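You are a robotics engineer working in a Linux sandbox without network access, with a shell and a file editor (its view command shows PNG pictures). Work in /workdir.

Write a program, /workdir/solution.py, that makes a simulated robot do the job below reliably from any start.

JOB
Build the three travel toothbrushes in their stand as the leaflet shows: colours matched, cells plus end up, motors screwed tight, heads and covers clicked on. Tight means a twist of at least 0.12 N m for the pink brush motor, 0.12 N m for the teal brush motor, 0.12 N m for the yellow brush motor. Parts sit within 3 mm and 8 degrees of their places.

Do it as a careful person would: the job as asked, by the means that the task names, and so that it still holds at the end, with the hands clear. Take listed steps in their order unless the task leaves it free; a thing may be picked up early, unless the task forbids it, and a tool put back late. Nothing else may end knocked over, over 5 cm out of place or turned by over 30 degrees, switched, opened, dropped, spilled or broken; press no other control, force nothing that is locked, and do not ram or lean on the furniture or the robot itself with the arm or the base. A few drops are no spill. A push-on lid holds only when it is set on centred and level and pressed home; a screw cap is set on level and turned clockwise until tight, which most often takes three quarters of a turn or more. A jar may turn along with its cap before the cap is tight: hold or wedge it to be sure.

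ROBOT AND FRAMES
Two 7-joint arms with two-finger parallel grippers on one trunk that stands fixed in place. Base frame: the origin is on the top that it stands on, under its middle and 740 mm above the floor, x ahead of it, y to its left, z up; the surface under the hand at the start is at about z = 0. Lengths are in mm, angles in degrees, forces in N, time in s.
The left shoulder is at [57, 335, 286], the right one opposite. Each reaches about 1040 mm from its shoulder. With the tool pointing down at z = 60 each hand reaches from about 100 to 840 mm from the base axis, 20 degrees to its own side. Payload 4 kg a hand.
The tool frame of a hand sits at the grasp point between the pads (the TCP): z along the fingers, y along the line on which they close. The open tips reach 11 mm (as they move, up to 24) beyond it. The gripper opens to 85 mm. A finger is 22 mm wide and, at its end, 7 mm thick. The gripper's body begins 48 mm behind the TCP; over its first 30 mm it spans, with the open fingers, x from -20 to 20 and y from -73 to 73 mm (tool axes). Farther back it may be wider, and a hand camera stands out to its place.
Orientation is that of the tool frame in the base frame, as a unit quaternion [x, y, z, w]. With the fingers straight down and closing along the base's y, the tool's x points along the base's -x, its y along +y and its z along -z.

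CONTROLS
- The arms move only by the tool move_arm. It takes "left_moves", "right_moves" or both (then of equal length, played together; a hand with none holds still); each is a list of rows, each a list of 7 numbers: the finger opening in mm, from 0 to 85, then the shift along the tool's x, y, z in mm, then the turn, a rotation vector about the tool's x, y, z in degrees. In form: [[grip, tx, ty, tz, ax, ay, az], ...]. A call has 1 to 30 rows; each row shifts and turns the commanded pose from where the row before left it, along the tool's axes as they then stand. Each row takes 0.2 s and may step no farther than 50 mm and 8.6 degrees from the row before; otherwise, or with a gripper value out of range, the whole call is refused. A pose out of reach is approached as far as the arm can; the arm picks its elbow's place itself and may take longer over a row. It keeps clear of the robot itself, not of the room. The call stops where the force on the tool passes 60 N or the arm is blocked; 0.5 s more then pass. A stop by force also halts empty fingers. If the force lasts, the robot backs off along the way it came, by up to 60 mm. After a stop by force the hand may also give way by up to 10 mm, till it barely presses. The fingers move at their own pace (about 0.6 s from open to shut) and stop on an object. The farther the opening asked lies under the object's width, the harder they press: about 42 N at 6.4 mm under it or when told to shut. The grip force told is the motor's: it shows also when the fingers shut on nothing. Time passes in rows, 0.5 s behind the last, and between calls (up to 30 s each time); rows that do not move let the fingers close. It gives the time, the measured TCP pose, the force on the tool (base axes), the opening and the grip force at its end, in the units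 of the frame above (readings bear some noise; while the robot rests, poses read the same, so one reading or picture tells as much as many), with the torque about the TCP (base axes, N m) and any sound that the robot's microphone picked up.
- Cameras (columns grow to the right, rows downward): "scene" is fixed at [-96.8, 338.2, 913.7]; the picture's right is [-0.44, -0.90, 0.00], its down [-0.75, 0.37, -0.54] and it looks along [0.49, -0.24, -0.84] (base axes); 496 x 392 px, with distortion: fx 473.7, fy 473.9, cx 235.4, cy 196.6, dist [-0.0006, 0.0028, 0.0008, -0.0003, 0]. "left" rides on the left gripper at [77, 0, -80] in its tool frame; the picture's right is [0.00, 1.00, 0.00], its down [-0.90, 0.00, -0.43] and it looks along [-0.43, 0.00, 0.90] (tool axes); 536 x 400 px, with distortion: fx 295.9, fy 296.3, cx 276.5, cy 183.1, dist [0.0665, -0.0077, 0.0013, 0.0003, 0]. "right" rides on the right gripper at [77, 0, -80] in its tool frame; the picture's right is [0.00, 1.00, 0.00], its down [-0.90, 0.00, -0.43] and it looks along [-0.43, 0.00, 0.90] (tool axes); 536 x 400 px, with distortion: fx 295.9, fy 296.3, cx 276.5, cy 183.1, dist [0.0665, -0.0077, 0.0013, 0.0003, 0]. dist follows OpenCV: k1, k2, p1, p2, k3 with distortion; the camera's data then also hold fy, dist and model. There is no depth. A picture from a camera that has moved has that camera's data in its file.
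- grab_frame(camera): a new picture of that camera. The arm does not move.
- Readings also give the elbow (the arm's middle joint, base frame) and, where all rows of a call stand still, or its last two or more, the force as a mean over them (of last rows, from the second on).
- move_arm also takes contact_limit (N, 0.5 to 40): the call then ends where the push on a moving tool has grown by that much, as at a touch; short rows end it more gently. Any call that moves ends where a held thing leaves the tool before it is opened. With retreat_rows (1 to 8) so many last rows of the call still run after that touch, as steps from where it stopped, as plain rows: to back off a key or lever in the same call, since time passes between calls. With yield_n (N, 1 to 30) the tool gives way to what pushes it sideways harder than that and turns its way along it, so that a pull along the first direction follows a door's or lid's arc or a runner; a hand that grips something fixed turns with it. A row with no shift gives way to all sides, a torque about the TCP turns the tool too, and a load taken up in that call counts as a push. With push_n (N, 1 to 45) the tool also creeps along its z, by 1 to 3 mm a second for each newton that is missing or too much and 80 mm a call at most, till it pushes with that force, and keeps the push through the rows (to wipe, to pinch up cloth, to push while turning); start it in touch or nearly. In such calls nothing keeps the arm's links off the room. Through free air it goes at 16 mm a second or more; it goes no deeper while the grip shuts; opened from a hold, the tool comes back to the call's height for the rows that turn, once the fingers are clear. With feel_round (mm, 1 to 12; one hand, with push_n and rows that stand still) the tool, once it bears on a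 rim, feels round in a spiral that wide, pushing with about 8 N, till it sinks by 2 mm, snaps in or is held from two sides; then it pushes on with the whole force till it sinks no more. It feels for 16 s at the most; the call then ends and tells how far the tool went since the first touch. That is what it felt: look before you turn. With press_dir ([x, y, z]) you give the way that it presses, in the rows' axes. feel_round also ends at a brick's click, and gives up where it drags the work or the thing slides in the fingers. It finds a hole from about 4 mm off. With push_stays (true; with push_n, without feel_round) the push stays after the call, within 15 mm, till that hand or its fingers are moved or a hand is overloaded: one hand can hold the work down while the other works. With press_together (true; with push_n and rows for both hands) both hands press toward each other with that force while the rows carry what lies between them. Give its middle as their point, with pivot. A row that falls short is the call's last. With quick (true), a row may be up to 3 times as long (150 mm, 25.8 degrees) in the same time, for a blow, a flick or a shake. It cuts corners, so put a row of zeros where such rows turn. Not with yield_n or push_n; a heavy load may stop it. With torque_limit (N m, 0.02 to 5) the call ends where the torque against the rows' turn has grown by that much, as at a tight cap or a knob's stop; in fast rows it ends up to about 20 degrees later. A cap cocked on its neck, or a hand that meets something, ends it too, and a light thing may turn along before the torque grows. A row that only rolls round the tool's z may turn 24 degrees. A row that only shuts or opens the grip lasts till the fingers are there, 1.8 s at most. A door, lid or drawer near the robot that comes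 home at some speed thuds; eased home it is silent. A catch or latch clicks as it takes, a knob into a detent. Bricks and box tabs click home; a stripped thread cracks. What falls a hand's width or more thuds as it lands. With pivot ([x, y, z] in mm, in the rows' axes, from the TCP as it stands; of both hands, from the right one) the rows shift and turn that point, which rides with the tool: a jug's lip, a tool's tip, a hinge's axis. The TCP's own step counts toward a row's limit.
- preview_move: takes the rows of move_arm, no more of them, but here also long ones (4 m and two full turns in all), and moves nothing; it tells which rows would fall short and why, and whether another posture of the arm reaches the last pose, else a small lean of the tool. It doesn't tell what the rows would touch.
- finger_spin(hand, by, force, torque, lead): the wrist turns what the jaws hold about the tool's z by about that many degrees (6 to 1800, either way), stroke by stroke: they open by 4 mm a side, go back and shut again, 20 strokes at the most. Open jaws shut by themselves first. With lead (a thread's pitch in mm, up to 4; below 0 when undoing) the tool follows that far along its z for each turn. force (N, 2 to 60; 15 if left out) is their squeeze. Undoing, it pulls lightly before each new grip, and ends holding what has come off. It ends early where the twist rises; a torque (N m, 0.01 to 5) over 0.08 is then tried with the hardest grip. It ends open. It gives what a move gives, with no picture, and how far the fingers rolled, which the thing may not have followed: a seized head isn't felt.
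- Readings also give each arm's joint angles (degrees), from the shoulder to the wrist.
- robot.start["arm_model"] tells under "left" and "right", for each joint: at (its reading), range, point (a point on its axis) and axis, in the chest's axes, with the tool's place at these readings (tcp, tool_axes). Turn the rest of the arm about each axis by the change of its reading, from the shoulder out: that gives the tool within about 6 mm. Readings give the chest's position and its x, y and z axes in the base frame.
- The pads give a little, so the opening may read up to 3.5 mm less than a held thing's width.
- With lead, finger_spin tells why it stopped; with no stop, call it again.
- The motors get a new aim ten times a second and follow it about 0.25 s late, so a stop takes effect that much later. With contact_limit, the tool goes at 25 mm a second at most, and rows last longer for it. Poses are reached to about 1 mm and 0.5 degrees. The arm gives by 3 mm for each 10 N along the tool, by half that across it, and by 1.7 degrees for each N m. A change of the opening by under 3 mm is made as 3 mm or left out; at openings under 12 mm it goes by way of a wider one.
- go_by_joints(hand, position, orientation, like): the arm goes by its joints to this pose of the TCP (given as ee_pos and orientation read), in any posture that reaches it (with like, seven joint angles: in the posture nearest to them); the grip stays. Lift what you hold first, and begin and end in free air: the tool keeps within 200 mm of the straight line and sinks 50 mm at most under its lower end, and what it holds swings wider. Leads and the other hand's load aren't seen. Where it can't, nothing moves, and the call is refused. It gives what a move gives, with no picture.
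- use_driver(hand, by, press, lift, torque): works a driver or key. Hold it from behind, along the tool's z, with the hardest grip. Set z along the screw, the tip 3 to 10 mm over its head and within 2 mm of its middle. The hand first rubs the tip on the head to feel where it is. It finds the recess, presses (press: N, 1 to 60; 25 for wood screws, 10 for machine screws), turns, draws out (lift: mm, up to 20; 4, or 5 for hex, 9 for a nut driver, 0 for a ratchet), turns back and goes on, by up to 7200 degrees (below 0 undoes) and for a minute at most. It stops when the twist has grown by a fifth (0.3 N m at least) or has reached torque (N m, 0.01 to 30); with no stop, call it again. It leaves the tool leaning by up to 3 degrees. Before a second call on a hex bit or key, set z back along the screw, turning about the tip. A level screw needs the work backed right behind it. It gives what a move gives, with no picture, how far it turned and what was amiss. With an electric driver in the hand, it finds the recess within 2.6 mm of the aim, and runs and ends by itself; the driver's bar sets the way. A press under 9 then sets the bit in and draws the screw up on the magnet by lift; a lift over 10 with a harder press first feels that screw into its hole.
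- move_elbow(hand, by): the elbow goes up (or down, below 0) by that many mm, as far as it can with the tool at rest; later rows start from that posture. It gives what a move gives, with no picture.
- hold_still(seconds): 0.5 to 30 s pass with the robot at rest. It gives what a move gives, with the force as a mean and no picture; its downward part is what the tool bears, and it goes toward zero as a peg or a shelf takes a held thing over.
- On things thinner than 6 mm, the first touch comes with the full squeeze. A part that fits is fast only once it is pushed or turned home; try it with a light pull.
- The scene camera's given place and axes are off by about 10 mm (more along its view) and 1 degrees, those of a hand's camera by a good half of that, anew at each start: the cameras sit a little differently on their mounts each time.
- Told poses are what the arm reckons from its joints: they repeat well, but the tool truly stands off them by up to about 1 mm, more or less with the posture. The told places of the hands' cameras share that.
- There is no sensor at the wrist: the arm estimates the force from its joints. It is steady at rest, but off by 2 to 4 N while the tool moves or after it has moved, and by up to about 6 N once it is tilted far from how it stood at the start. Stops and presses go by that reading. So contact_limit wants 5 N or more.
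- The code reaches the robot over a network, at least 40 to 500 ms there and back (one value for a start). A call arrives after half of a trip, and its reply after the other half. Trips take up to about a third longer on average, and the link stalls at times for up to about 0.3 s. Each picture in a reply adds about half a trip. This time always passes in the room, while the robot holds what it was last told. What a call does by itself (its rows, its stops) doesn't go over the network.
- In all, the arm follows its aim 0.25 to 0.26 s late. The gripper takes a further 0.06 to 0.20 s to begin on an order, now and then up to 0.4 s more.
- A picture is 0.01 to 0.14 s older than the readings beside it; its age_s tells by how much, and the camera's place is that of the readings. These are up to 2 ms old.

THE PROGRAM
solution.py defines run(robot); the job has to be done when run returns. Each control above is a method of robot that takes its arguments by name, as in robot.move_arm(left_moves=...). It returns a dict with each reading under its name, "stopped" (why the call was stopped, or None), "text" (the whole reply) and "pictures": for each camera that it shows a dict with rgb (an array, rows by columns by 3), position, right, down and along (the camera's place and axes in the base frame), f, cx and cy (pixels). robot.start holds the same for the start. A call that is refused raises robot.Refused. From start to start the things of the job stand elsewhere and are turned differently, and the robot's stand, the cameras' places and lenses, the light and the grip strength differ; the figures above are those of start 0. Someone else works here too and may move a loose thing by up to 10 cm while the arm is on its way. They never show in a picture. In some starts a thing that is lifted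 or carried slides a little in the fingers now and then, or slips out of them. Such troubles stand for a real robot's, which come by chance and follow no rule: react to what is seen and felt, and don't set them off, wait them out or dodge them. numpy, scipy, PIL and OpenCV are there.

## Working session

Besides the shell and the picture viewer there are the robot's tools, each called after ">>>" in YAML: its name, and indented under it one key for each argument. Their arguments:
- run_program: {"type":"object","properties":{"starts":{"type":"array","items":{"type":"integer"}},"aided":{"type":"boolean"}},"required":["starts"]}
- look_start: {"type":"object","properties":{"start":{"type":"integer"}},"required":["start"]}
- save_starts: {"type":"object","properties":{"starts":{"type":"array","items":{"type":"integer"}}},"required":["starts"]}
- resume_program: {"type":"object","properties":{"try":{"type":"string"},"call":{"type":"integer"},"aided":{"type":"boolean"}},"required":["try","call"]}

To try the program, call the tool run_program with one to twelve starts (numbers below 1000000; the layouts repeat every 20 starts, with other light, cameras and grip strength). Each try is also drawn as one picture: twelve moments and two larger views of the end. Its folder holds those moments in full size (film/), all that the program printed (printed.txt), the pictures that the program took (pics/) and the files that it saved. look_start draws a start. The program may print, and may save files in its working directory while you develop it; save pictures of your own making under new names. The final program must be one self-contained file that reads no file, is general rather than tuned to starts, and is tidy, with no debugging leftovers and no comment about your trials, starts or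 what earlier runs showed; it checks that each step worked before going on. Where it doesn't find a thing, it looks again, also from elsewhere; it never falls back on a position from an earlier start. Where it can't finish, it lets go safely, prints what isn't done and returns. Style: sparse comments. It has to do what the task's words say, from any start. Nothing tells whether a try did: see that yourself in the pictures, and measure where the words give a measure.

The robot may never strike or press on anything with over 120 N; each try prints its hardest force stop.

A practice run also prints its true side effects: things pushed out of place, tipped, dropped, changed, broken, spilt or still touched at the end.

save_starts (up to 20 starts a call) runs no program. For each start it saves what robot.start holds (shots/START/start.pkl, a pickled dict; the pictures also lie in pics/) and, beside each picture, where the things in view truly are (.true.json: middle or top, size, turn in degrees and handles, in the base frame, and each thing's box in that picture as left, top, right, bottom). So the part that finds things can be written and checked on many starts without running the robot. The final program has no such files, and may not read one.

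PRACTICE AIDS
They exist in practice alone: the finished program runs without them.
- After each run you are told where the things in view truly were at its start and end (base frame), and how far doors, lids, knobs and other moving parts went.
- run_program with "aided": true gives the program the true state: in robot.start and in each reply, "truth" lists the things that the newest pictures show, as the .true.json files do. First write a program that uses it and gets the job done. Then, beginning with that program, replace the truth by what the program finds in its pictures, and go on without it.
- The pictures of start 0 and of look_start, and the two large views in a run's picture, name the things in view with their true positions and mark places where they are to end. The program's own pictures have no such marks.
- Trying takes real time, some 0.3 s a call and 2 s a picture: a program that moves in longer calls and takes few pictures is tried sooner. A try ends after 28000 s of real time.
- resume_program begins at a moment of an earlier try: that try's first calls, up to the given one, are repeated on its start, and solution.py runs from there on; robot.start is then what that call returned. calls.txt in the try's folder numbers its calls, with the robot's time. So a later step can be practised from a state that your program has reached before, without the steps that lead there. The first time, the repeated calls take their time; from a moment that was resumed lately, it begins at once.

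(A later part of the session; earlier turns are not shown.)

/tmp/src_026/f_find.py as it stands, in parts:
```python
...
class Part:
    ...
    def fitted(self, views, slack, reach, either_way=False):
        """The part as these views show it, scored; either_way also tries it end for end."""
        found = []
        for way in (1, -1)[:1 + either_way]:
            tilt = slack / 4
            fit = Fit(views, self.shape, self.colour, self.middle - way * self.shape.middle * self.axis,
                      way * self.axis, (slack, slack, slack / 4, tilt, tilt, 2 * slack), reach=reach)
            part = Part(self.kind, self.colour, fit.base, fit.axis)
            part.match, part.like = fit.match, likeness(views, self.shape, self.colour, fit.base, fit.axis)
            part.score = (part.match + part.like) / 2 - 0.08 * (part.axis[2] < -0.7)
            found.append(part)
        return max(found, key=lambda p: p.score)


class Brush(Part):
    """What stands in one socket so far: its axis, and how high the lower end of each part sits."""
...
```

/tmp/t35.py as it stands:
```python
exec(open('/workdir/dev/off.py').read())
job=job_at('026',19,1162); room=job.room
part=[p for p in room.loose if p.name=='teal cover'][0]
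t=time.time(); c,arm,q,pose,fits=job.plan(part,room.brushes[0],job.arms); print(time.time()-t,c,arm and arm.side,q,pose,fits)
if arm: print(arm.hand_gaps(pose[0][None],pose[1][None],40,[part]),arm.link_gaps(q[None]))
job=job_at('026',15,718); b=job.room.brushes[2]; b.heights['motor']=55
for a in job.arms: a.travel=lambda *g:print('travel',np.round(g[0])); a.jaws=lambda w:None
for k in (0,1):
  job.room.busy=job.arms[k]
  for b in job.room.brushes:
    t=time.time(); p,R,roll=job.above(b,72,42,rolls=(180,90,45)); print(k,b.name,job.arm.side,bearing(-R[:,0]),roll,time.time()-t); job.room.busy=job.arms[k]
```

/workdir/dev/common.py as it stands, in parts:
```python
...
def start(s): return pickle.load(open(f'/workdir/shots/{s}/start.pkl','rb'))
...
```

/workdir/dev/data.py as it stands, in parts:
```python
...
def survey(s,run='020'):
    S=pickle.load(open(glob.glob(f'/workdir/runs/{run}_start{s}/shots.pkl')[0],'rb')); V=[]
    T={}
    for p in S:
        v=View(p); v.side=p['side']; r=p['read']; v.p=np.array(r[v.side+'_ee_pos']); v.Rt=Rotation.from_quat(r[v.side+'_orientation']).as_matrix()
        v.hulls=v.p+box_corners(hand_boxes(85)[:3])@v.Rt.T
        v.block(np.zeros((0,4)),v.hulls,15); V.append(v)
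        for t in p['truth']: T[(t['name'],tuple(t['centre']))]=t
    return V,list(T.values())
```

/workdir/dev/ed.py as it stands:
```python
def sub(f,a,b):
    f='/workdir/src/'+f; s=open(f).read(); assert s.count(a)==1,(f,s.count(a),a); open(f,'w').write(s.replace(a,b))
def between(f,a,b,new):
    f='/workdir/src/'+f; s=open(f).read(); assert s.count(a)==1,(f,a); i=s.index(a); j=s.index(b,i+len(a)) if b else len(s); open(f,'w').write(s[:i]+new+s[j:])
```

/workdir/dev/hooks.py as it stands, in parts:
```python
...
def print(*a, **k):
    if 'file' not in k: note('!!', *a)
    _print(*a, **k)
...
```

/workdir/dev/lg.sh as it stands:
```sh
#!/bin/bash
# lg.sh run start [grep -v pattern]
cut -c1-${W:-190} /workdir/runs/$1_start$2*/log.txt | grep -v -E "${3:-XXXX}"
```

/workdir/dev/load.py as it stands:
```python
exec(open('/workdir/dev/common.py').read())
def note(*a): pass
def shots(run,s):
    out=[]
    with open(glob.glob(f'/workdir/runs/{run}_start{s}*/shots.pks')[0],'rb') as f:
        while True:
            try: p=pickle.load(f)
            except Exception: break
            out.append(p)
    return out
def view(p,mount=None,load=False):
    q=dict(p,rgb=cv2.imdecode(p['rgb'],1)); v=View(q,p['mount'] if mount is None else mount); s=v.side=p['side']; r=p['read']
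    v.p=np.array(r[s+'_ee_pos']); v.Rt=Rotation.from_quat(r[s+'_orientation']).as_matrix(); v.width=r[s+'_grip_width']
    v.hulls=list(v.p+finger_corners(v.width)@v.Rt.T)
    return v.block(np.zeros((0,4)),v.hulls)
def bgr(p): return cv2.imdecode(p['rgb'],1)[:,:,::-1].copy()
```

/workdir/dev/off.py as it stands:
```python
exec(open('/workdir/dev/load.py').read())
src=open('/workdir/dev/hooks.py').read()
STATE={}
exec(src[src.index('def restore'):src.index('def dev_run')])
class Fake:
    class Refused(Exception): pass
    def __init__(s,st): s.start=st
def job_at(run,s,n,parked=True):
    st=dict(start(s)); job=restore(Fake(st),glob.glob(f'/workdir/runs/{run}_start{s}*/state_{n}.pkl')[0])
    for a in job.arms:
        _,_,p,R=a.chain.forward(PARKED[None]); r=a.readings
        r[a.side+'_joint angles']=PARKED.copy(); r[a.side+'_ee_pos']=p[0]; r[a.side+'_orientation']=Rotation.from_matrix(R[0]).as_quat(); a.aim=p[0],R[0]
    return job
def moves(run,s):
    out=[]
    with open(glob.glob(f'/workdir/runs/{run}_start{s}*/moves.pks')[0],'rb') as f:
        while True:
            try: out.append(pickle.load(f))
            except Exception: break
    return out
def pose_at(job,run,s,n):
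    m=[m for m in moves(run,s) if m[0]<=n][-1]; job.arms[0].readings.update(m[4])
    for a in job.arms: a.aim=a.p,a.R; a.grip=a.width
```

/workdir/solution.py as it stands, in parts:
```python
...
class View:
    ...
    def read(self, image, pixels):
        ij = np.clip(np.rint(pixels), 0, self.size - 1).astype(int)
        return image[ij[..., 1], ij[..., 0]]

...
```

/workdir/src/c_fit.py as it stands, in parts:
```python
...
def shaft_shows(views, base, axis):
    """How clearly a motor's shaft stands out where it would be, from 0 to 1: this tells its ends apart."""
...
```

```bash
cd /workdir; cat > /tmp/e3.py <<'E'
exec(open('/workdir/dev/ed.py').read())
sub('f_find.py','''            found.append(part)
        return max(found, key=lambda p: p.score)
''','''            found.append(part)
        if either_way and self.kind == "motor":
            return max(found, key=lambda p: p.score + 0.3 * shaft_shows(views, p.base, p.axis))
        return max(found, key=lambda p: p.score)
''')
s=open('/workdir/dev/off.py').read()
s=s.replace("st=dict(start(s)); job=","st=dict(start(s%20)); st.pop('arm_model'); job=").replace("start{s}*/","start{s}/")
open('/workdir/dev/off.py','w').write(s)
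s=open('/workdir/dev/load.py').read().replace("start{s}*/","start{s}/"); open('/workdir/dev/load.py','w').write(s)
s=open('/workdir/dev/lg.sh').read().replace("start$2*/","start$2/"); open('/workdir/dev/lg.sh','w').write(s)
E
python3 /tmp/e3.py; python3 /tmp/t35.py | head -3; dev/build.sh ""; tail -1 solution.py
```

```text
0.3742973804473877 23.46486750465156 left [ 70.56728052  47.64860636 -19.1068126   80.5435013  -12.24883455
  73.15609535 153.91306137] (array([   4.32373519, -131.17124956,   31.61262003]), array([[-0.46190988,  0.76224945, -0.45344796],
       [ 0.7401181 ,  0.61299465,  0.276519  ],
def run(robot): dev_run(robot, )
```

>>> run_program:
  starts: [115,119,100,101,102,104,105,106,108]
  aided: true

```text
start 115: the program ran to its end; ended at 2195 s after 1373 calls; force stops 0; side effects: none; picture: runs/028_start115/film.png
truly, at the start (base frame, mm): stone toothbrush stand middle [251.0, 229.0, 12.0], turned -15.0 degrees; pink brush handle middle [325.0, 125.0, 29.0], turned -177.0 degrees; black seal ring middle [425.0, 450.0, 19.0], turned -97.0 degrees; teal brush handle middle [190.0, 326.0, 29.0], turned 55.0 degrees; battery cell middle [458.0, 405.0, 33.0], turned 157.0 degrees; black seal ring middle [417.0, 393.0, 19.0], turned -97.0 degrees; yellow brush handle middle [360.0, 522.0, 29.0], turned -109.0 degrees; battery cell middle [278.0, 93.0, 25.0], turned -86.0 degrees; black seal ring middle [410.0, 335.0, 19.0], turned -97.0 degrees; pink brush motor middle [385.0, 38.0, 13.0], turned 114.0 degrees; pink brush head middle [254.0, -127.0, 42.0], turned -92.0 degrees; pink brush cover middle [116.0, 41.0, 13.0], turned 169.0 degrees; teal brush motor middle [162.0, -147.0, 13.0], turned 160.0 degrees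; teal brush head middle [253.0, -185.0, 42.0], turned -92.0 degrees; teal brush cover middle [478.0, 176.0, 13.0], turned 61.0 degrees; yellow brush motor middle [297.0, 26.0, 13.0], turned 164.0 degrees
truly, at the end (base frame, mm): stone toothbrush stand middle [252.0, 228.0, 12.0], turned -14.0 degrees; pink brush handle middle [185.0, 244.0, 33.0], turned -131.0 degrees; teal brush handle middle [253.0, 227.0, 33.0], turned 26.0 degrees; black seal ring middle [185.0, 244.0, 50.0], turned -37.0 degrees; yellow brush handle middle [321.0, 211.0, 33.0], turned -180.0 degrees; black seal ring middle [253.0, 226.0, 50.0], turned -110.0 degrees; pink brush motor middle [185.0, 244.0, 83.0], turned -94.0 degrees; pink brush head middle [185.0, 244.0, 134.0], turned -80.0 degrees; pink brush cover middle [185.0, 244.0, 134.0], turned -115.0 degrees; teal brush motor middle [253.0, 227.0, 83.0], turned -91.0 degrees; teal brush head middle [252.0, 227.0, 134.0], turned -30.0 degrees; teal brush cover middle [253.0, 227.0, 134.0], turned -104.0 degrees; yellow brush motor middle [321.0, 211.0, 83.0], turned -45.0 degrees; yellow brush head middle [321.0, 212.0, 134.0], turned -136.0 degrees; yellow brush cover middle [321.0, 211.0, 134.0], turned -85.0 degrees
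yellow brush, head: the part slipped out of the fingers
DONE

start 119: the program ran to its end; ended at 2245 s after 1220 calls; force stops 0; side effects: none; picture: runs/028_start119/film.png
truly, at the start (base frame, mm): stone toothbrush stand middle [315.0, 68.0, 12.0], turned -95.0 degrees; pink brush handle middle [743.0, -21.0, 29.0], turned -178.0 degrees; battery cell middle [784.0, 122.0, 25.0], turned -173.0 degrees; black seal ring middle [656.0, -57.0, 19.0], turned 171.0 degrees; teal brush handle middle [788.0, 81.0, 29.0], turned -74.0 degrees; battery cell middle [716.0, 68.0, 25.0], turned -98.0 degrees; black seal ring middle [599.0, -48.0, 19.0], turned 171.0 degrees; yellow brush handle middle [672.0, 37.0, 29.0], turned 168.0 degrees; battery cell middle [460.0, -86.0, 25.0], turned 154.0 degrees; black seal ring middle [541.0, -38.0, 19.0], turned 171.0 degrees; pink brush motor middle [416.0, -11.0, 13.0], turned 80.0 degrees; pink brush cover middle [366.0, -87.0, 13.0], turned -175.0 degrees; teal brush motor middle [44.0, 126.0, 13.0], turned -45.0 degrees; teal brush cover middle [-2.0, -128.0, 13.0], turned -51.0 degrees; yellow brush motor middle [236.0, -107.0, 13.0], turned 134.0 degrees; yellow brush head middle [218.0, 16.0, 42.0], turned -180.0 degrees
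truly, at the end (base frame, mm): stone toothbrush stand middle [316.0, 69.0, 12.0], turned -94.0 degrees; pink brush handle middle [320.0, 139.0, 33.0], turned 89.0 degrees; black seal ring middle [320.0, 140.0, 50.0], turned -133.0 degrees; teal brush handle middle [316.0, 69.0, 33.0], turned -156.0 degrees; black seal ring middle [313.0, 0.0, 50.0], turned 168.0 degrees; yellow brush handle middle [313.0, 0.0, 33.0], turned 120.0 degrees; black seal ring middle [316.0, 68.0, 50.0], turned 133.0 degrees; pink brush motor middle [320.0, 139.0, 83.0], turned 4.0 degrees; pink brush head middle [320.0, 140.0, 134.0], turned -150.0 degrees; pink brush cover middle [320.0, 139.0, 134.0], turned 30.0 degrees; teal brush motor middle [316.0, 69.0, 83.0], turned -22.0 degrees; teal brush head middle [316.0, 69.0, 134.0], turned 167.0 degrees; teal brush cover middle [316.0, 69.0, 134.0], turned 8.0 degrees; yellow brush motor middle [313.0, 0.0, 83.0], turned -6.0 degrees; yellow brush head middle [313.0, 0.0, 134.0], turned 165.0 degrees; yellow brush cover middle [313.0, 0.0, 134.0], turned -15.0 degrees
DONE

start 100: the program ran to its end; ended at 1842 s after 1102 calls; force stops 0; side effects: none; picture: runs/028_start100/film.png
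truly, at the start (base frame, mm): stone toothbrush stand middle [438.0, 72.0, 12.0], turned -4.0 degrees; pink brush handle middle [448.0, -1.0, 29.0], turned -146.0 degrees; battery cell middle [650.0, 126.0, 25.0], turned -50.0 degrees; black seal ring middle [718.0, 16.0, 19.0], turned 180.0 degrees; teal brush handle middle [481.0, -85.0, 29.0], turned 86.0 degrees; battery cell middle [646.0, -24.0, 33.0], turned 38.0 degrees; black seal ring middle [660.0, 16.0, 19.0], turned 180.0 degrees; yellow brush handle middle [748.0, 94.0, 29.0], turned 164.0 degrees; battery cell middle [589.0, 146.0, 25.0], turned -99.0 degrees; black seal ring middle [602.0, 16.0, 19.0], turned 180.0 degrees; pink brush motor middle [221.0, 206.0, 13.0], turned 139.0 degrees; pink brush head middle [174.0, 29.0, 42.0], turned -173.0 degrees; pink brush cover middle [320.0, -32.0, 13.0], turned 78.0 degrees; teal brush motor middle [111.0, 159.0, 13.0], turned -26.0 degrees; teal brush head middle [117.0, 22.0, 42.0], turned -173.0 degrees; teal brush cover middle [406.0, -56.0, 13.0], turned -7.0 degrees
truly, at the end (base frame, mm): stone toothbrush stand middle [437.0, 72.0, 12.0], turned -4.0 degrees; pink brush handle middle [320.0, 80.0, 34.0], turned -89.0 degrees; black seal ring middle [304.0, 83.0, 30.0], turned -44.0 degrees; teal brush handle middle [437.0, 71.0, 33.0], turned 103.0 degrees; battery cell middle [317.0, 81.0, 33.0], turned -151.0 degrees; black seal ring middle [506.0, 67.0, 50.0], turned -163.0 degrees; yellow brush handle middle [506.0, 67.0, 33.0], turned 122.0 degrees; black seal ring middle [436.0, 71.0, 50.0], turned 179.0 degrees; pink brush motor middle [272.0, 88.0, 22.0], turned 60.0 degrees; pink brush head middle [223.0, 95.0, 12.0], turned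 -6.0 degrees; pink brush cover middle [320.0, -32.0, 13.0], turned 78.0 degrees; teal brush motor middle [437.0, 71.0, 83.0], turned -122.0 degrees; teal brush head middle [437.0, 71.0, 134.0], turned 157.0 degrees; teal brush cover middle [372.0, -106.0, 13.0], turned 93.0 degrees; yellow brush motor middle [506.0, 67.0, 83.0], turned 61.0 degrees; yellow brush head middle [506.0, 67.0, 134.0], turned 178.0 degrees
pink brush, head: the pink brush isn't to be seen
pink brush, head: the pink brush isn't to be seen
pink brush, head: the pink brush isn't to be seen
pink brush, head: the pink brush isn't to be seen
pink brush, head: the pink brush isn't to be seen
pink brush, head: the pink brush isn't to be seen
pink brush, head: the pink brush isn't to be seen
Traceback (most recent call last):
  File "solution.py", line 2028, in dev_run
    job.build(kind, brush); job.checkpoint()
    ~~~~~~~~~^^^^^^^^^^^^^
  File "solution.py", line 1928, in build
    raise Trouble(f"the {kind} of the {brush.name} isn't in place")
<run_path>.Trouble: the head of the pink brush isn't in place

start 101: the program ran to its end; ended at 2224 s after 1283 calls; force stops 0; side effects: none; picture: runs/028_start101/film.png
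truly, at the start (base frame, mm): stone toothbrush stand middle [462.0, 67.0, 12.0], turned -85.0 degrees; pink brush handle middle [329.0, -94.0, 29.0], turned 26.0 degrees; battery cell middle [46.0, -159.0, 25.0], turned -18.0 degrees; black seal ring middle [110.0, -62.0, 19.0], turned -4.0 degrees; teal brush handle middle [276.0, 150.0, 29.0], turned -154.0 degrees; battery cell middle [215.0, -281.0, 25.0], turned 148.0 degrees; black seal ring middle [168.0, -65.0, 19.0], turned -4.0 degrees; yellow brush handle middle [235.0, -186.0, 29.0], turned 166.0 degrees; battery cell middle [411.0, -69.0, 25.0], turned 164.0 degrees; black seal ring middle [226.0, -69.0, 19.0], turned -4.0 degrees; pink brush motor middle [438.0, -192.0, 13.0], turned 171.0 degrees; pink brush head middle [640.0, -16.0, 42.0], turned 0.0 degrees; pink brush cover middle [702.0, 188.0, 13.0], turned -82.0 degrees; teal brush motor middle [763.0, -145.0, 13.0], turned 135.0 degrees; teal brush head middle [698.0, -16.0, 42.0], turned 0.0 degrees; teal brush cover middle [812.0, 44.0, 13.0], turned -82.0 degrees
truly, at the end (base frame, mm): stone toothbrush stand middle [465.0, 66.0, 12.0], turned -85.0 degrees; pink brush handle middle [459.0, 136.0, 33.0], turned 122.0 degrees; black seal ring middle [460.0, 135.0, 50.0], turned 79.0 degrees; teal brush handle middle [465.0, 66.0, 33.0], turned -180.0 degrees; black seal ring middle [471.0, -3.0, 50.0], turned 76.0 degrees; yellow brush handle middle [471.0, -3.0, 33.0], turned -164.0 degrees; black seal ring middle [465.0, 65.0, 50.0], turned 30.0 degrees; pink brush motor middle [459.0, 136.0, 83.0], turned 18.0 degrees; pink brush head middle [459.0, 136.0, 134.0], turned -13.0 degrees; pink brush cover middle [459.0, 136.0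, 134.0], turned -180.0 degrees; teal brush motor middle [465.0, 66.0, 83.0], turned -115.0 degrees; teal brush head middle [465.0, 66.0, 134.0], turned 13.0 degrees; teal brush cover middle [465.0, 66.0, 134.0], turned 41.0 degrees; yellow brush motor middle [471.0, -3.0, 83.0], turned -43.0 degrees; yellow brush head middle [471.0, -4.0, 134.0], turned 2.0 degrees; yellow brush cover middle [471.0, -3.0, 134.0], turned -70.0 degrees
teal brush, cover: the part slipped out of the fingers
DONE

start 102: the program ran to its end; ended at 2732 s after 1318 calls; force stops 0; side effects: none; picture: runs/028_start102/film.png
truly, at the start (base frame, mm): stone toothbrush stand middle [465.0, -144.0, 12.0], turned 174.0 degrees; pink brush handle middle [687.0, 301.0, 29.0], turned 157.0 degrees; battery cell middle [785.0, -126.0, 25.0], turned 173.0 degrees; black seal ring middle [668.0, 3.0, 19.0], turned -180.0 degrees; teal brush handle middle [464.0, 93.0, 29.0], turned 6.0 degrees; battery cell middle [545.0, 143.0, 25.0], turned -129.0 degrees; black seal ring middle [610.0, 3.0, 19.0], turned -180.0 degrees; yellow brush handle middle [745.0, -10.0, 29.0], turned -177.0 degrees; battery cell middle [433.0, -71.0, 25.0], turned 85.0 degrees; black seal ring middle [552.0, 2.0, 19.0], turned -180.0 degrees; pink brush motor middle [325.0, 98.0, 13.0], turned -135.0 degrees; pink brush head middle [151.0, 12.0, 42.0], turned -172.0 degrees; pink brush cover middle [320.0, -20.0, 13.0], turned -17.0 degrees; teal brush motor middle [258.0, 310.0, 13.0], turned 74.0 degrees; teal brush head middle [94.0, 4.0, 42.0], turned -172.0 degrees; teal brush cover middle [215.0, 221.0, 13.0], turned 150.0 degrees
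truly, at the end (base frame, mm): stone toothbrush stand middle [465.0, -145.0, 12.0], turned 175.0 degrees; pink brush handle middle [535.0, -150.0, 33.0], turned -64.0 degrees; black seal ring middle [395.0, -139.0, 50.0], turned 137.0 degrees; teal brush handle middle [465.0, -145.0, 33.0], turned -2.0 degrees; black seal ring middle [535.0, -150.0, 50.0], turned 159.0 degrees; yellow brush handle middle [395.0, -139.0, 33.0], turned 115.0 degrees; black seal ring middle [465.0, -145.0, 50.0], turned 173.0 degrees; pink brush motor middle [535.0, -150.0, 83.0], turned 81.0 degrees; pink brush head middle [535.0, -150.0, 134.0], turned -97.0 degrees; pink brush cover middle [535.0, -150.0, 134.0], turned 98.0 degrees; teal brush motor middle [465.0, -145.0, 83.0], turned -164.0 degrees; teal brush head middle [465.0, -145.0, 134.0], turned -111.0 degrees; teal brush cover middle [465.0, -145.0, 134.0], turned 82.0 degrees; yellow brush motor middle [395.0, -139.0, 83.0], turned 179.0 degrees; yellow brush head middle [395.0, -139.0, 134.0], turned -158.0 degrees; yellow brush cover middle [395.0, -139.0, 134.0], turned 179.0 degrees
pink brush, handle: the part slipped out of the fingers
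DONE

start 104: the simulator could not run this start; take another

start 105: the program ran to its end; ended at 2124 s after 1222 calls; force stops 7, the hardest at 100 N; side effects: tb motor pink is still touched; tb head pink is still touched; picture: runs/028_start105/film.png
truly, at the start (base frame, mm): stone toothbrush stand middle [447.0, 81.0, 12.0], turned -109.0 degrees; pink brush handle middle [292.0, 110.0, 29.0], turned 166.0 degrees; battery cell middle [262.0, 381.0, 25.0], turned -148.0 degrees; black seal ring middle [387.0, 354.0, 19.0], turned -82.0 degrees; teal brush handle middle [244.0, 153.0, 29.0], turned 73.0 degrees; battery cell middle [233.0, 339.0, 25.0], turned 153.0 degrees; black seal ring middle [396.0, 296.0, 19.0], turned -82.0 degrees; yellow brush handle middle [250.0, 453.0, 29.0], turned 167.0 degrees; battery cell middle [208.0, 210.0, 25.0], turned -155.0 degrees; black seal ring middle [404.0, 239.0, 19.0], turned -82.0 degrees; pink brush motor middle [112.0, 41.0, 13.0], turned 6.0 degrees; pink brush head middle [326.0, -220.0, 42.0], turned -73.0 degrees; pink brush cover middle [482.0, -244.0, 13.0], turned 22.0 degrees; teal brush motor middle [270.0, 224.0, 13.0], turned -22.0 degrees; teal brush head middle [343.0, -276.0, 42.0], turned -73.0 degrees; teal brush cover middle [111.0, -117.0, 13.0], turned -137.0 degrees
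truly, at the end (base frame, mm): stone toothbrush stand middle [446.0, 81.0, 12.0], turned -108.0 degrees; pink brush handle middle [282.0, 120.0, 29.0], turned 13.0 degrees; black seal ring middle [283.0, 119.0, 46.0], turned 43.0 degrees; teal brush handle middle [446.0, 80.0, 33.0], turned 51.0 degrees; black seal ring middle [424.0, 14.0, 50.0], turned -86.0 degrees; yellow brush handle middle [424.0, 15.0, 33.0], turned 137.0 degrees; black seal ring middle [446.0, 80.0, 50.0], turned -88.0 degrees; pink brush motor middle [282.0, 118.0, 80.0], turned -27.0 degrees; pink brush head middle [282.0, 118.0, 130.0], turned 164.0 degrees; pink brush cover middle [482.0, -244.0, 13.0], turned 22.0 degrees; teal brush motor middle [446.0, 80.0, 83.0], turned -33.0 degrees; teal brush head middle [446.0, 80.0, 134.0], turned -43.0 degrees; teal brush cover middle [111.0, -117.0, 13.0], turned -137.0 degrees; yellow brush motor middle [424.0, 15.0, 83.0], turned -116.0 degrees; yellow brush head middle [424.0, 15.0, 134.0], turned 2.0 degrees; yellow brush cover middle [478.0, -96.0, 13.0], turned 131.0 degrees
pink brush, handle: the part slipped out of the fingers
teal brush, motor: the part slipped out of the fingers
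pink brush, head: the pink brush isn't to be seen
pink brush, head: the left arm was stopped: stopped in row 2 (left hand): the force on the tool passed its limit at 60 N (the readings are from after the stop); the commanded pose is now the measured one
pink brush, head: the left arm was stopped: stopped in row 3 (left hand): the force on the tool passed its limit at 79 N (the readings are from after the stop); the commanded pose is now the measured one
pink brush, head: the left arm was stopped: stopped in row 2 (left hand): the force on the tool passed its limit at 60 N (the readings are from after the stop); the commanded pose is now the measured one
pink brush, head: the left arm was stopped: stopped in row 3 (left hand): the force on the tool passed its limit at 73 N (the readings are from after the stop); the commanded pose is now the measured one
pink brush, head: the left arm was stopped: stopped in row 3 (left hand): the force on the tool passed its limit at 100 N (the readings are from after the stop); the commanded pose is now the measured one
pink brush, head: the left arm was stopped: stopped in row 3 (left hand): the force on the tool passed its limit at 80 N (the readings are from after the stop); the commanded pose is now the measured one
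Traceback (most recent call last):
  File "solution.py", line 2028, in dev_run
    job.build(kind, brush); job.checkpoint()
    ~~~~~~~~~^^^^^^^^^^^^^
  File "solution.py", line 1928, in build
    raise Trouble(f"the {kind} of the {brush.name} isn't in place")
<run_path>.Trouble: the head of the pink brush isn't in place

The left arm stays where it is: the left arm was stopped: stopped in row 3 (left hand): the force on the tool passed its limit at 91 N (the readings are from after the stop); the commanded pose is now the measured one

start 106: the program ran to its end; ended at 2186 s after 1335 calls; force stops 0; side effects: none; picture: runs/028_start106/film.png
truly, at the start (base frame, mm): stone toothbrush stand middle [420.0, 131.0, 12.0], turned 105.0 degrees; pink brush handle middle [659.0, -92.0, 29.0], turned 149.0 degrees; battery cell middle [630.0, 115.0, 25.0], turned 27.0 degrees; black seal ring middle [718.0, 16.0, 19.0], turned 180.0 degrees; teal brush handle middle [546.0, 114.0, 29.0], turned -156.0 degrees; battery cell middle [693.0, 94.0, 25.0], turned -172.0 degrees; black seal ring middle [660.0, 16.0, 19.0], turned 180.0 degrees; yellow brush handle middle [398.0, -95.0, 29.0], turned -60.0 degrees; battery cell middle [578.0, 221.0, 25.0], turned -141.0 degrees; black seal ring middle [602.0, 16.0, 19.0], turned 180.0 degrees; pink brush motor middle [269.0, 159.0, 13.0], turned 57.0 degrees; pink brush head middle [160.0, 16.0, 42.0], turned -180.0 degrees; pink brush cover middle [283.0, 275.0, 13.0], turned 170.0 degrees; teal brush motor middle [318.0, -99.0, 13.0], turned -5.0 degrees; teal brush head middle [102.0, 16.0, 42.0], turned -180.0 degrees; teal brush cover middle [309.0, -10.0, 13.0], turned -1.0 degrees
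truly, at the end (base frame, mm): stone toothbrush stand middle [422.0, 129.0, 12.0], turned 105.0 degrees; pink brush handle middle [440.0, 61.0, 33.0], turned -169.0 degrees; black seal ring middle [404.0, 195.0, 50.0], turned -89.0 degrees; black seal ring middle [439.0, 61.0, 50.0], turned 178.0 degrees; yellow brush handle middle [404.0, 196.0, 33.0], turned 20.0 degrees; pink brush motor middle [440.0, 61.0, 83.0], turned -121.0 degrees; pink brush head middle [440.0, 61.0, 134.0], turned 177.0 degrees; pink brush cover middle [440.0, 61.0, 134.0], turned -162.0 degrees; teal brush motor middle [422.0, 129.0, 83.0], turned -107.0 degrees; teal brush head middle [421.0, 129.0, 134.0], turned -137.0 degrees; teal brush cover middle [422.0, 129.0, 134.0], turned -170.0 degrees; yellow brush motor middle [404.0, 196.0, 83.0], turned 74.0 degrees; yellow brush head middle [404.0, 196.0, 134.0], turned -152.0 degrees; yellow brush cover middle [404.0, 196.0, 134.0], turned 160.0 degrees
pink brush, cover: the pink cover isn't between the fingers
pink brush, cover: the pink cover isn't where it was
DONE

start 108: the program ran to its end; ended at 2210 s after 1252 calls; force stops 0; side effects: none; picture: runs/028_start108/film.png
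truly, at the start (base frame, mm): stone toothbrush stand middle [262.0, 203.0, 12.0], turned -96.0 degrees; pink brush handle middle [150.0, 396.0, 29.0], turned 122.0 degrees; black seal ring middle [271.0, 525.0, 19.0], turned -65.0 degrees; teal brush handle middle [183.0, 258.0, 29.0], turned -122.0 degrees; battery cell middle [208.0, 394.0, 25.0], turned 61.0 degrees; black seal ring middle [296.0, 473.0, 19.0], turned -65.0 degrees; yellow brush handle middle [386.0, 277.0, 29.0], turned 146.0 degrees; battery cell middle [161.0, 354.0, 25.0], turned 12.0 degrees; black seal ring middle [320.0, 421.0, 19.0], turned -65.0 degrees; pink brush motor middle [158.0, 176.0, 13.0], turned 147.0 degrees; pink brush head middle [220.0, -84.0, 42.0], turned -86.0 degrees; pink brush cover middle [8.0, 155.0, 13.0], turned -116.0 degrees; teal brush motor middle [381.0, 94.0, 13.0], turned 78.0 degrees; teal brush head middle [224.0, -142.0, 42.0], turned -86.0 degrees; teal brush cover middle [137.0, 58.0, 13.0], turned 85.0 degrees; yellow brush motor middle [544.0, -20.0, 13.0], turned -89.0 degrees
truly, at the end (base frame, mm): stone toothbrush stand middle [264.0, 206.0, 12.0], turned -96.0 degrees; pink brush handle middle [273.0, 275.0, 33.0], turned 66.0 degrees; black seal ring middle [257.0, 136.0, 50.0], turned -99.0 degrees; teal brush handle middle [264.0, 206.0, 33.0], turned -115.0 degrees; black seal ring middle [273.0, 276.0, 50.0], turned -75.0 degrees; yellow brush handle middle [257.0, 136.0, 33.0], turned 145.0 degrees; black seal ring middle [264.0, 206.0, 50.0], turned -29.0 degrees; pink brush motor middle [273.0, 275.0, 83.0], turned 38.0 degrees; pink brush head middle [273.0, 275.0, 135.0], turned 27.0 degrees; pink brush cover middle [273.0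, 275.0, 134.0], turned 33.0 degrees; teal brush motor middle [264.0, 206.0, 83.0], turned 44.0 degrees; teal brush head middle [264.0, 206.0, 134.0], turned -26.0 degrees; teal brush cover middle [264.0, 206.0, 134.0], turned -15.0 degrees; yellow brush motor middle [257.0, 136.0, 83.0], turned -16.0 degrees; yellow brush head middle [257.0, 136.0, 134.0], turned -83.0 degrees; yellow brush cover middle [257.0, 136.0, 134.0], turned -94.0 degrees
DONE
```

```bash
cd /workdir; for s in 100 105; do echo "=========== $s"; W=230 dev/lg.sh 028 $s | sed -n '/== head pink/,$p' | head -34; done
```

```text
=========== 100
[1630|95|929] == head pink brush
[1630|96|929]   plan pink head right 1.4 True
[1646|97|937]    refind pink head [174.8, 29.1, 27.5] [-0.0, 0.0, 1.0] 1.0 0.52
[1659|98|945]    at grasp [0.4, -0.8, -0.1] 0.96 0.37 lean 0.1
[1660|98|946]    width 12.4 36.5
[1671|99|955]    measure pink brush [366.1, 75.2, 115.1] [-0.5, -0.7] 0.85 288
[1674|99|958]    load [-0.2, 0.2, -0.5, 0.0, 0.1, 0.0, 0.0] amount 0.17 match 0.33 0.49 57 width 12.4
[1676|99|960]    TRUE load off (tool) [0.1, -0.0, -0.2] tilt 0 vs 0.7
[1676|99|960]    TRUE [('handle', [-0.8, -0.2], 4.0, 0, -105.0), ('ring', [-0.7, 0.0], 48.0, 0, -148.0), ('cell', [-0.8, -0.2], 8.0, 0, 14.0), ('motor', [-0.4, 0.4], 52.0, 0, 171.0), ('head', [0.3, 0.3], 120.0, 0, -157.0)]
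[1679|99|962]    felt [365.8, 75.1, 139.7] [0.3, 0.2, -0.4] [3.2, 1.1, 4.0]
[1679|99|962]    insert head (0, 0) height 108.4 [3.2, 1.1, 4.0]
[1681|99|963]    push [367.0, 76.2, 137.4] [1.6, 0.6, 7.5]
[1682|99|964]    push [367.0, 76.2, 136.9] [1.8, -0.6, 11.0]
[1684|99|965]    push [367.0, 75.9, 135.6] [1.9, -1.3, 15.1]
[1685|99|966]    push [366.7, 76.4, 135.1] [2.1, -3.5, 19.8]
[1686|99|967] call move_arm ['heard: snap']
[1686|99|967]    push [366.4, 76.0, 131.2] [0.9, -2.1, 20.6]
[1700|99|977]    measure pink brush [362.2, 58.1, 167.1] [-1.9, -7.1] 0.3 265
[1707|100|983]    measure pink brush [365.1, 71.4, 168.1] [-0.8, -1.9] 0.28 241
[1713|100|989]    measure pink brush [366.6, 71.3, 168.0] [-0.2, -1.9] 0.28 236
[1713|100|989] !! pink brush, head: the pink brush isn't to be seen
[1713|100|989] 
[1721|101|996]    measure pink brush [366.6, 71.5, 167.8] [-0.2, -1.9] 0.3 237
[1727|101|1002]    measure pink brush [365.9, 71.4, 168.0] [-0.4, -2.0] 0.31 239
[1733|102|1008]    measure pink brush [365.4, 71.2, 168.1] [-0.7, -2.0] 0.28 242
[1733|102|1008] !! pink brush, head: the pink brush isn't to be seen
[1733|102|1008] 
[1741|102|1015]    measure pink brush [365.7, 71.1, 168.1] [-0.5, -2.0] 0.29 242
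[1746|103|1020]    measure pink brush [366.6, 71.7, 167.9] [-0.1, -1.9] 0.29 238
[1753|103|1026]    measure pink brush [366.5, 71.8, 167.8] [-0.1, -1.8] 0.3 238
[1753|103|1026] !! pink brush, head: the pink brush isn't to be seen
[1753|103|1026] 
[1760|104|1033]    measure pink brush [366.1, 71.7, 167.9] [-0.3, -1.8] 0.3 237
[1766|104|1039]    measure pink brush [365.4, 71.6, 168.1] [-0.5, -1.9] 0.29 238
=========== 105
[2011|122|1136] == head pink brush
[2011|124|1136]   plan pink head left 0.6 True
[2026|124|1143]    refind pink head [325.4, -219.6, 27.3] [-0.01, 0.0, 1.0] 1.0 0.54
[2035|125|1148]    at grasp [-0.3, -1.0, -0.1] 1.0 0.47 lean 0.0
[2036|125|1149]    width 12.2 28.8
[2048|126|1159]    measure pink brush [466.9, 146.3, 114.4] [-0.7, -0.5] 0.85 288
[2050|126|1162]    load [1.2, -0.1, 1.9, -0.0, -2.2, 0.0, -0.0] amount 0.73 match 0.73 0.79 48 width 12.2
[2055|126|1167]    TRUE load off (tool) [-0.4, -0.7, 3.1] tilt 1 vs 0.7
[2055|126|1167]    TRUE [('handle', [-1.0, 0.0], 4.0, 0, 179.0), ('cell', [-1.0, 1.0], 8.0, 0, -157.0), ('ring', [-1.8, 0.2], 48.0, 0, -152.0), ('motor', [-0.3, 0.5], 52.0, 0, 139.0), ('head', [0.5, 1.0], 117.0, 1, -30.0)]
[2058|126|1169]    felt [467.1, 146.2, 143.7] [0.2, -1.1, 0.1] [-4.4, 2.1, 5.5]
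[2058|126|1169]    insert head (0, 0) height 112.1 [-4.4, 2.1, 5.5]
[2066|127|1177]    measure pink brush [468.2, 146.2, 114.4] [-0.0, -0.5] 0.45 289
[2072|128|1183]    measure pink brush [468.0, 147.2, 114.4] [-0.2, 0.1] 0.44 288
[2078|129|1189]    measure pink brush [467.6, 146.8, 114.6] [-0.5, -0.1] 0.44 289
[2078|129|1189] !! pink brush, head: the pink brush isn't to be seen
[2078|129|1189] 
[2079|130|1190]    set down 1.2 [279.8, 119.8, 32.0]
[2086|130|1193] call move_arm ['heard: snap', 'stopped in row 2 (left hand): the force on the tool passed its limit at 60 N (the readings are from after the stop); the commanded']
[2086|130|1193] !! pink brush, head: the left arm was stopped: stopped in row 2 (left hand): the force on the tool passed its limit at 60 N (the readings are from after the stop); the commanded pose is now the measured one
[2086|130|1193] 
[2087|131|1194]    set down 1.3 [279.8, 119.9, 32.0]
[2092|131|1197] call move_arm ['stopped in row 3 (left hand): the force on the tool passed its limit at 79 N (the readings are from after the stop); the commanded']
[2092|131|1197] !! pink brush, head: the left arm was stopped: stopped in row 3 (left hand): the force on the tool passed its limit at 79 N (the readings are from after the stop); the commanded pose is now the measured one
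[2092|131|1197] 
[2093|131|1198]    set down 1.5 [279.7, 119.9, 32.0]
[2097|132|1201] call move_arm ['stopped in row 2 (left hand): the force on the tool passed its limit at 60 N (the readings are from after the stop); the commanded']
[2097|132|1201] !! pink brush, head: the left arm was stopped: stopped in row 2 (left hand): the force on the tool passed its limit at 60 N (the readings are from after the stop); the commanded pose is now the measured one
[2097|132|1201] 
[2099|132|1203]    set down 1.6 [279.7, 120.0, 32.0]
[2102|132|1205] call move_arm ['stopped in row 3 (left hand): the force on the tool passed its limit at 73 N (the readings are from after the stop); the commanded']
[2102|132|1205] !! pink brush, head: the left arm was stopped: stopped in row 3 (left hand): the force on the tool passed its limit at 73 N (the readings are from after the stop); the commanded pose is now the measured one
[2102|132|1205] 
[2104|133|1207]    set down 1.4 [279.7, 120.1, 32.0]
[2109|133|1210] call move_arm ['stopped in row 3 (left hand): the force on the tool passed its limit at 100 N (the readings are from after the stop); the commande']
```

View /workdir/runs/028_start105/film.png

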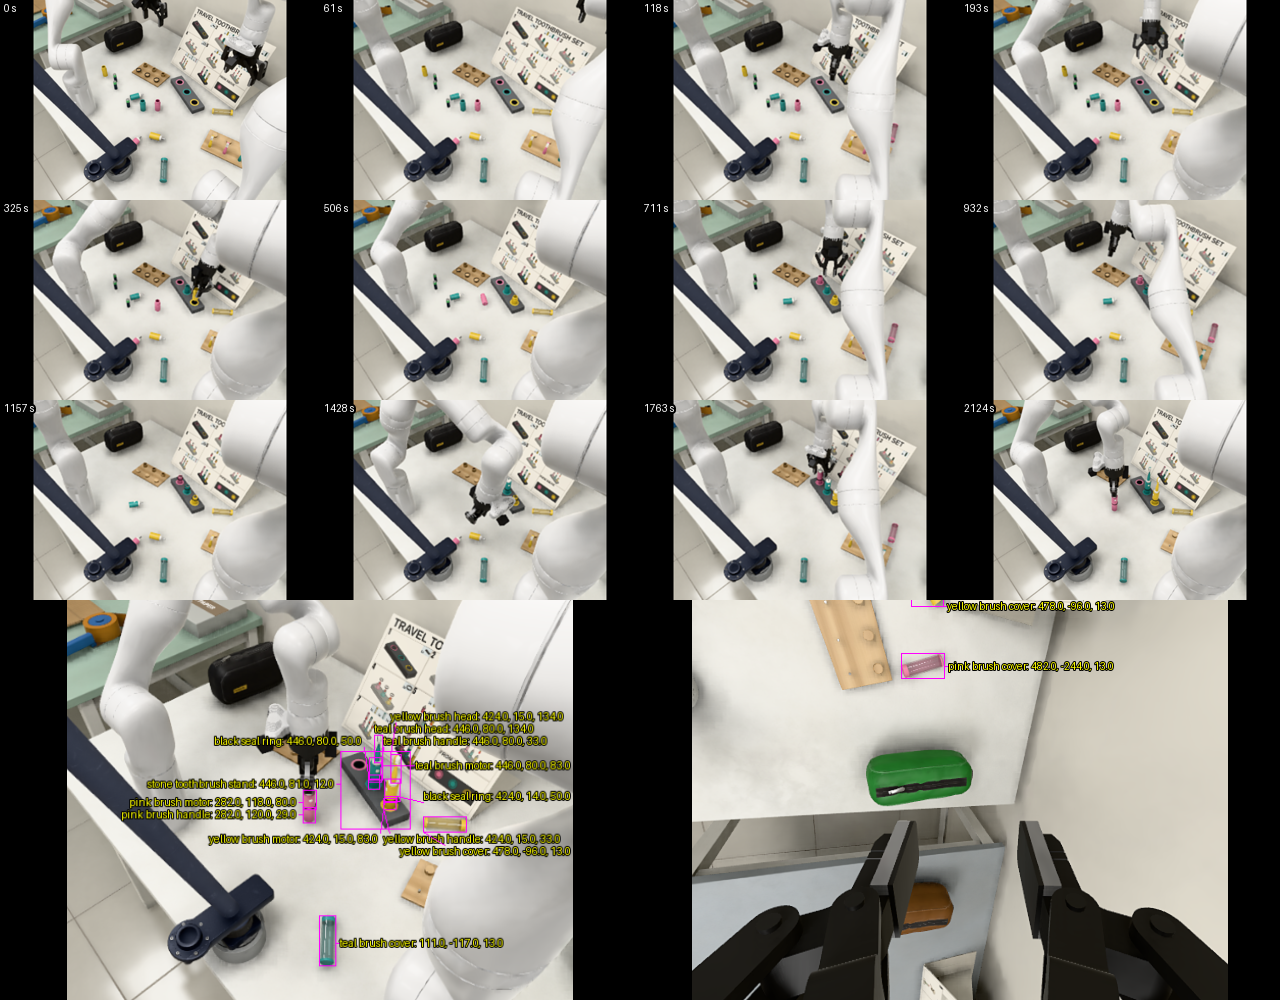

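```bash
cd /workdir; cat > /tmp/t41.py <<'E'
exec(open('/workdir/dev/off.py').read())
for m in moves('028',100):
    if 960<=m[0]<=978:
        n,name,kw,a,b,_=m
        rows=kw.get('right_moves')
        print(n,name,rows and (len(rows),np.round(rows[0],1).tolist()),b['t'],b['right_ee_pos'],b['right_contact_force'],b['right_grip_width'],b['right_gripper_force'],b['right_joint angles'],b.get('stopped'), kw.get('position') and np.round(kw['position']))
S=[p for p in shots('028',100) if 956<=p['n']<=977]
print([(p['n'],p['stack'][:2],p['side']) for p in S])
cv2.imwrite('/tmp/o.png',np.vstack([np.hstack([cv2.resize(bgr(p),None,fx=1.4,fy=1.4) for p in S[k:k+2]]) for k in (0,2)]))
for p in S[2:]:
  print([(t['name'],t['centre'],t['tilt']) for t in p['truth'] if 'pink' in t['name']])
E
python3 /tmp/t41.py; grep -n "^.*|9[67][0-9]\] call" runs/028_start100/log.txt
```

```text
961 move_arm (9, [5.0, 0.0, -0.0, 2.5, 0.0, 0.0, 0.0]) 1677.9 [365.8, 75.1, 139.7] [3.4, 0.3, -0.2] 12.4 37.1 [52.9, 35.6, 0.5, 89.0, -0.9, 54.7, -82.1] stopped in row 7 (right hand): the force on the tool changed by as much as was asked; the commanded pose now lies on the row's line, as far along as the tool got None
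962 move_arm (4, [5.0, 0.1, 0.0, 1.5, 0.0, 0.0, 0.0]) 1679.3 [366.1, 75.3, 139.3] [3.2, 1.1, 4.0] 12.4 37.0 [52.8, 35.5, 0.5, 89.2, -0.9, 54.3, -82.0] None None
963 move_arm (4, [5.0, 0.0, 0.0, 2.0, 0.0, 0.0, 0.0]) 1680.8 [367.0, 76.2, 137.4] [1.6, 0.6, 7.5] 12.4 36.2 [52.8, 35.7, 0.5, 89.3, -0.9, 53.9, -82.0] None None
964 move_arm (4, [5.0, -0.1, 0.5, 2.0, 0.0, 0.0, 0.0]) 1682.2 [367.0, 76.2, 136.9] [1.8, -0.6, 11.0] 12.4 36.4 [52.9, 35.7, 0.5, 89.6, -0.9, 53.5, -82.1] None None
965 move_arm (4, [5.0, -0.1, 0.5, 2.0, 0.0, 0.0, 0.0]) 1683.6 [367.0, 75.9, 135.6] [1.9, -1.3, 15.1] 12.4 36.5 [52.8, 35.6, 0.5, 90.0, -0.9, 52.9, -82.0] None None
966 move_arm (4, [5.0, -0.2, 0.4, 2.0, 0.0, 0.0, 0.0]) 1685.1 [366.7, 76.4, 135.1] [2.1, -3.5, 19.8] 12.4 35.9 [52.9, 35.6, 0.5, 90.2, -0.9, 52.5, -82.1] None None
967 move_arm (4, [5.0, 0.0, 0.5, 2.0, 0.0, 0.0, 0.0]) 1686.5 [366.4, 76.0, 131.2] [0.9, -2.1, 20.6] 12.4 36.0 [52.9, 35.9, 0.6, 90.5, -0.9, 52.0, -82.1] None None
968 move_arm (6, [5.0, -0.0, -0.0, -3.0, 0.0, 0.0, 0.0]) 1688.4 [363.3, 72.0, 132.0] [4.9, -0.2, -1.5] 12.4 36.2 [52.9, 35.6, 0.6, 90.8, -0.9, 52.5, -82.1] None None
969 move_arm (2, [28.0, 0.0, 0.0, 0.0, 0.0, 0.0, 0.0]) 1689.8 [363.1, 71.8, 132.5] [2.5, -1.4, -1.1] 28.4 0.0 [52.9, 35.5, 0.6, 90.8, -0.9, 52.6, -82.1] None None
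970 move_arm (5, [28.0, -0.1, -0.2, -16.0, 0.0, 0.0, 0.0]) 1691.5 [363.2, 71.9, 212.6] [4.8, -0.8, -1.3] 28.4 0.1 [53.1, 30.0, 0.8, 84.0, -0.8, 64.9, -82.2] None None
971 go_by_joints None 1693.0 [362.7, 71.7, 262.8] [2.6, -1.8, -1.9] 28.4 0.1 [53.2, 27.6, 0.9, 78.4, -0.8, 72.9, -82.3] None [363.  72. 263.]
972 go_by_joints None 1695.2 [387.8, 62.3, 231.2] [0.8, -3.0, -0.8] 28.4 0.0 [33.6, 39.2, -1.0, 72.0, -26.5, 83.6, -57.9] None [388.  62. 232.]
973 move_arm (1, [28.0, 0.0, 0.0, 0.0, 0.0, 0.0, 0.0]) 1696.0 [387.7, 62.5, 231.7] [1.6, -2.3, -0.1] 28.4 0.1 [33.6, 39.1, -1.0, 72.0, -26.5, 83.5, -57.9] None None
975 go_by_joints None 1699.2 [366.1, 49.6, 231.6] [1.6, -0.1, -3.7] 28.4 0.1 [37.8, 17.6, 2.1, 108.9, -38.5, 41.7, -99.5] None [366.  50. 232.]
976 move_arm (1, [28.0, 0.0, 0.0, 0.0, 0.0, 0.0, 0.0]) 1700.0 [366.3, 49.7, 231.5] [1.8, 0.0, -3.6] 28.4 0.2 [37.8, 17.7, 2.1, 108.8, -38.4, 41.8, -99.5] None None
978 go_by_joints None 1701.5 [366.3, 49.7, 231.5] [1.6, 0.0, -3.6] 28.4 0.1 [37.8, 17.7, 2.1, 108.8, -38.4, 41.8, -99.5] None [366.  50. 232.]
[(958, ['check_load', 'insert'], 'right'), (960, ['insert', 'fit_on'], 'right'), (974, ['inspect', 'locate'], 'right'), (977, ['inspect', 'locate'], 'right')]
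[('pink brush handle', [320.0, 80.0, 34.0], 104), ('pink brush motor', [272.0, 88.0, 22.0], 104), ('pink brush head', [223.0, 95.0, 12.0], 101), ('pink brush cover', [320.0, -32.0, 13.0], 90)]
[('pink brush handle', [320.0, 80.0, 34.0], 104), ('pink brush motor', [272.0, 88.0, 22.0], 104), ('pink brush head', [223.0, 95.0, 12.0], 101), ('pink brush cover', [320.0, -32.0, 13.0], 90)]
312:[1686|99|967] call move_arm ['heard: snap']
```

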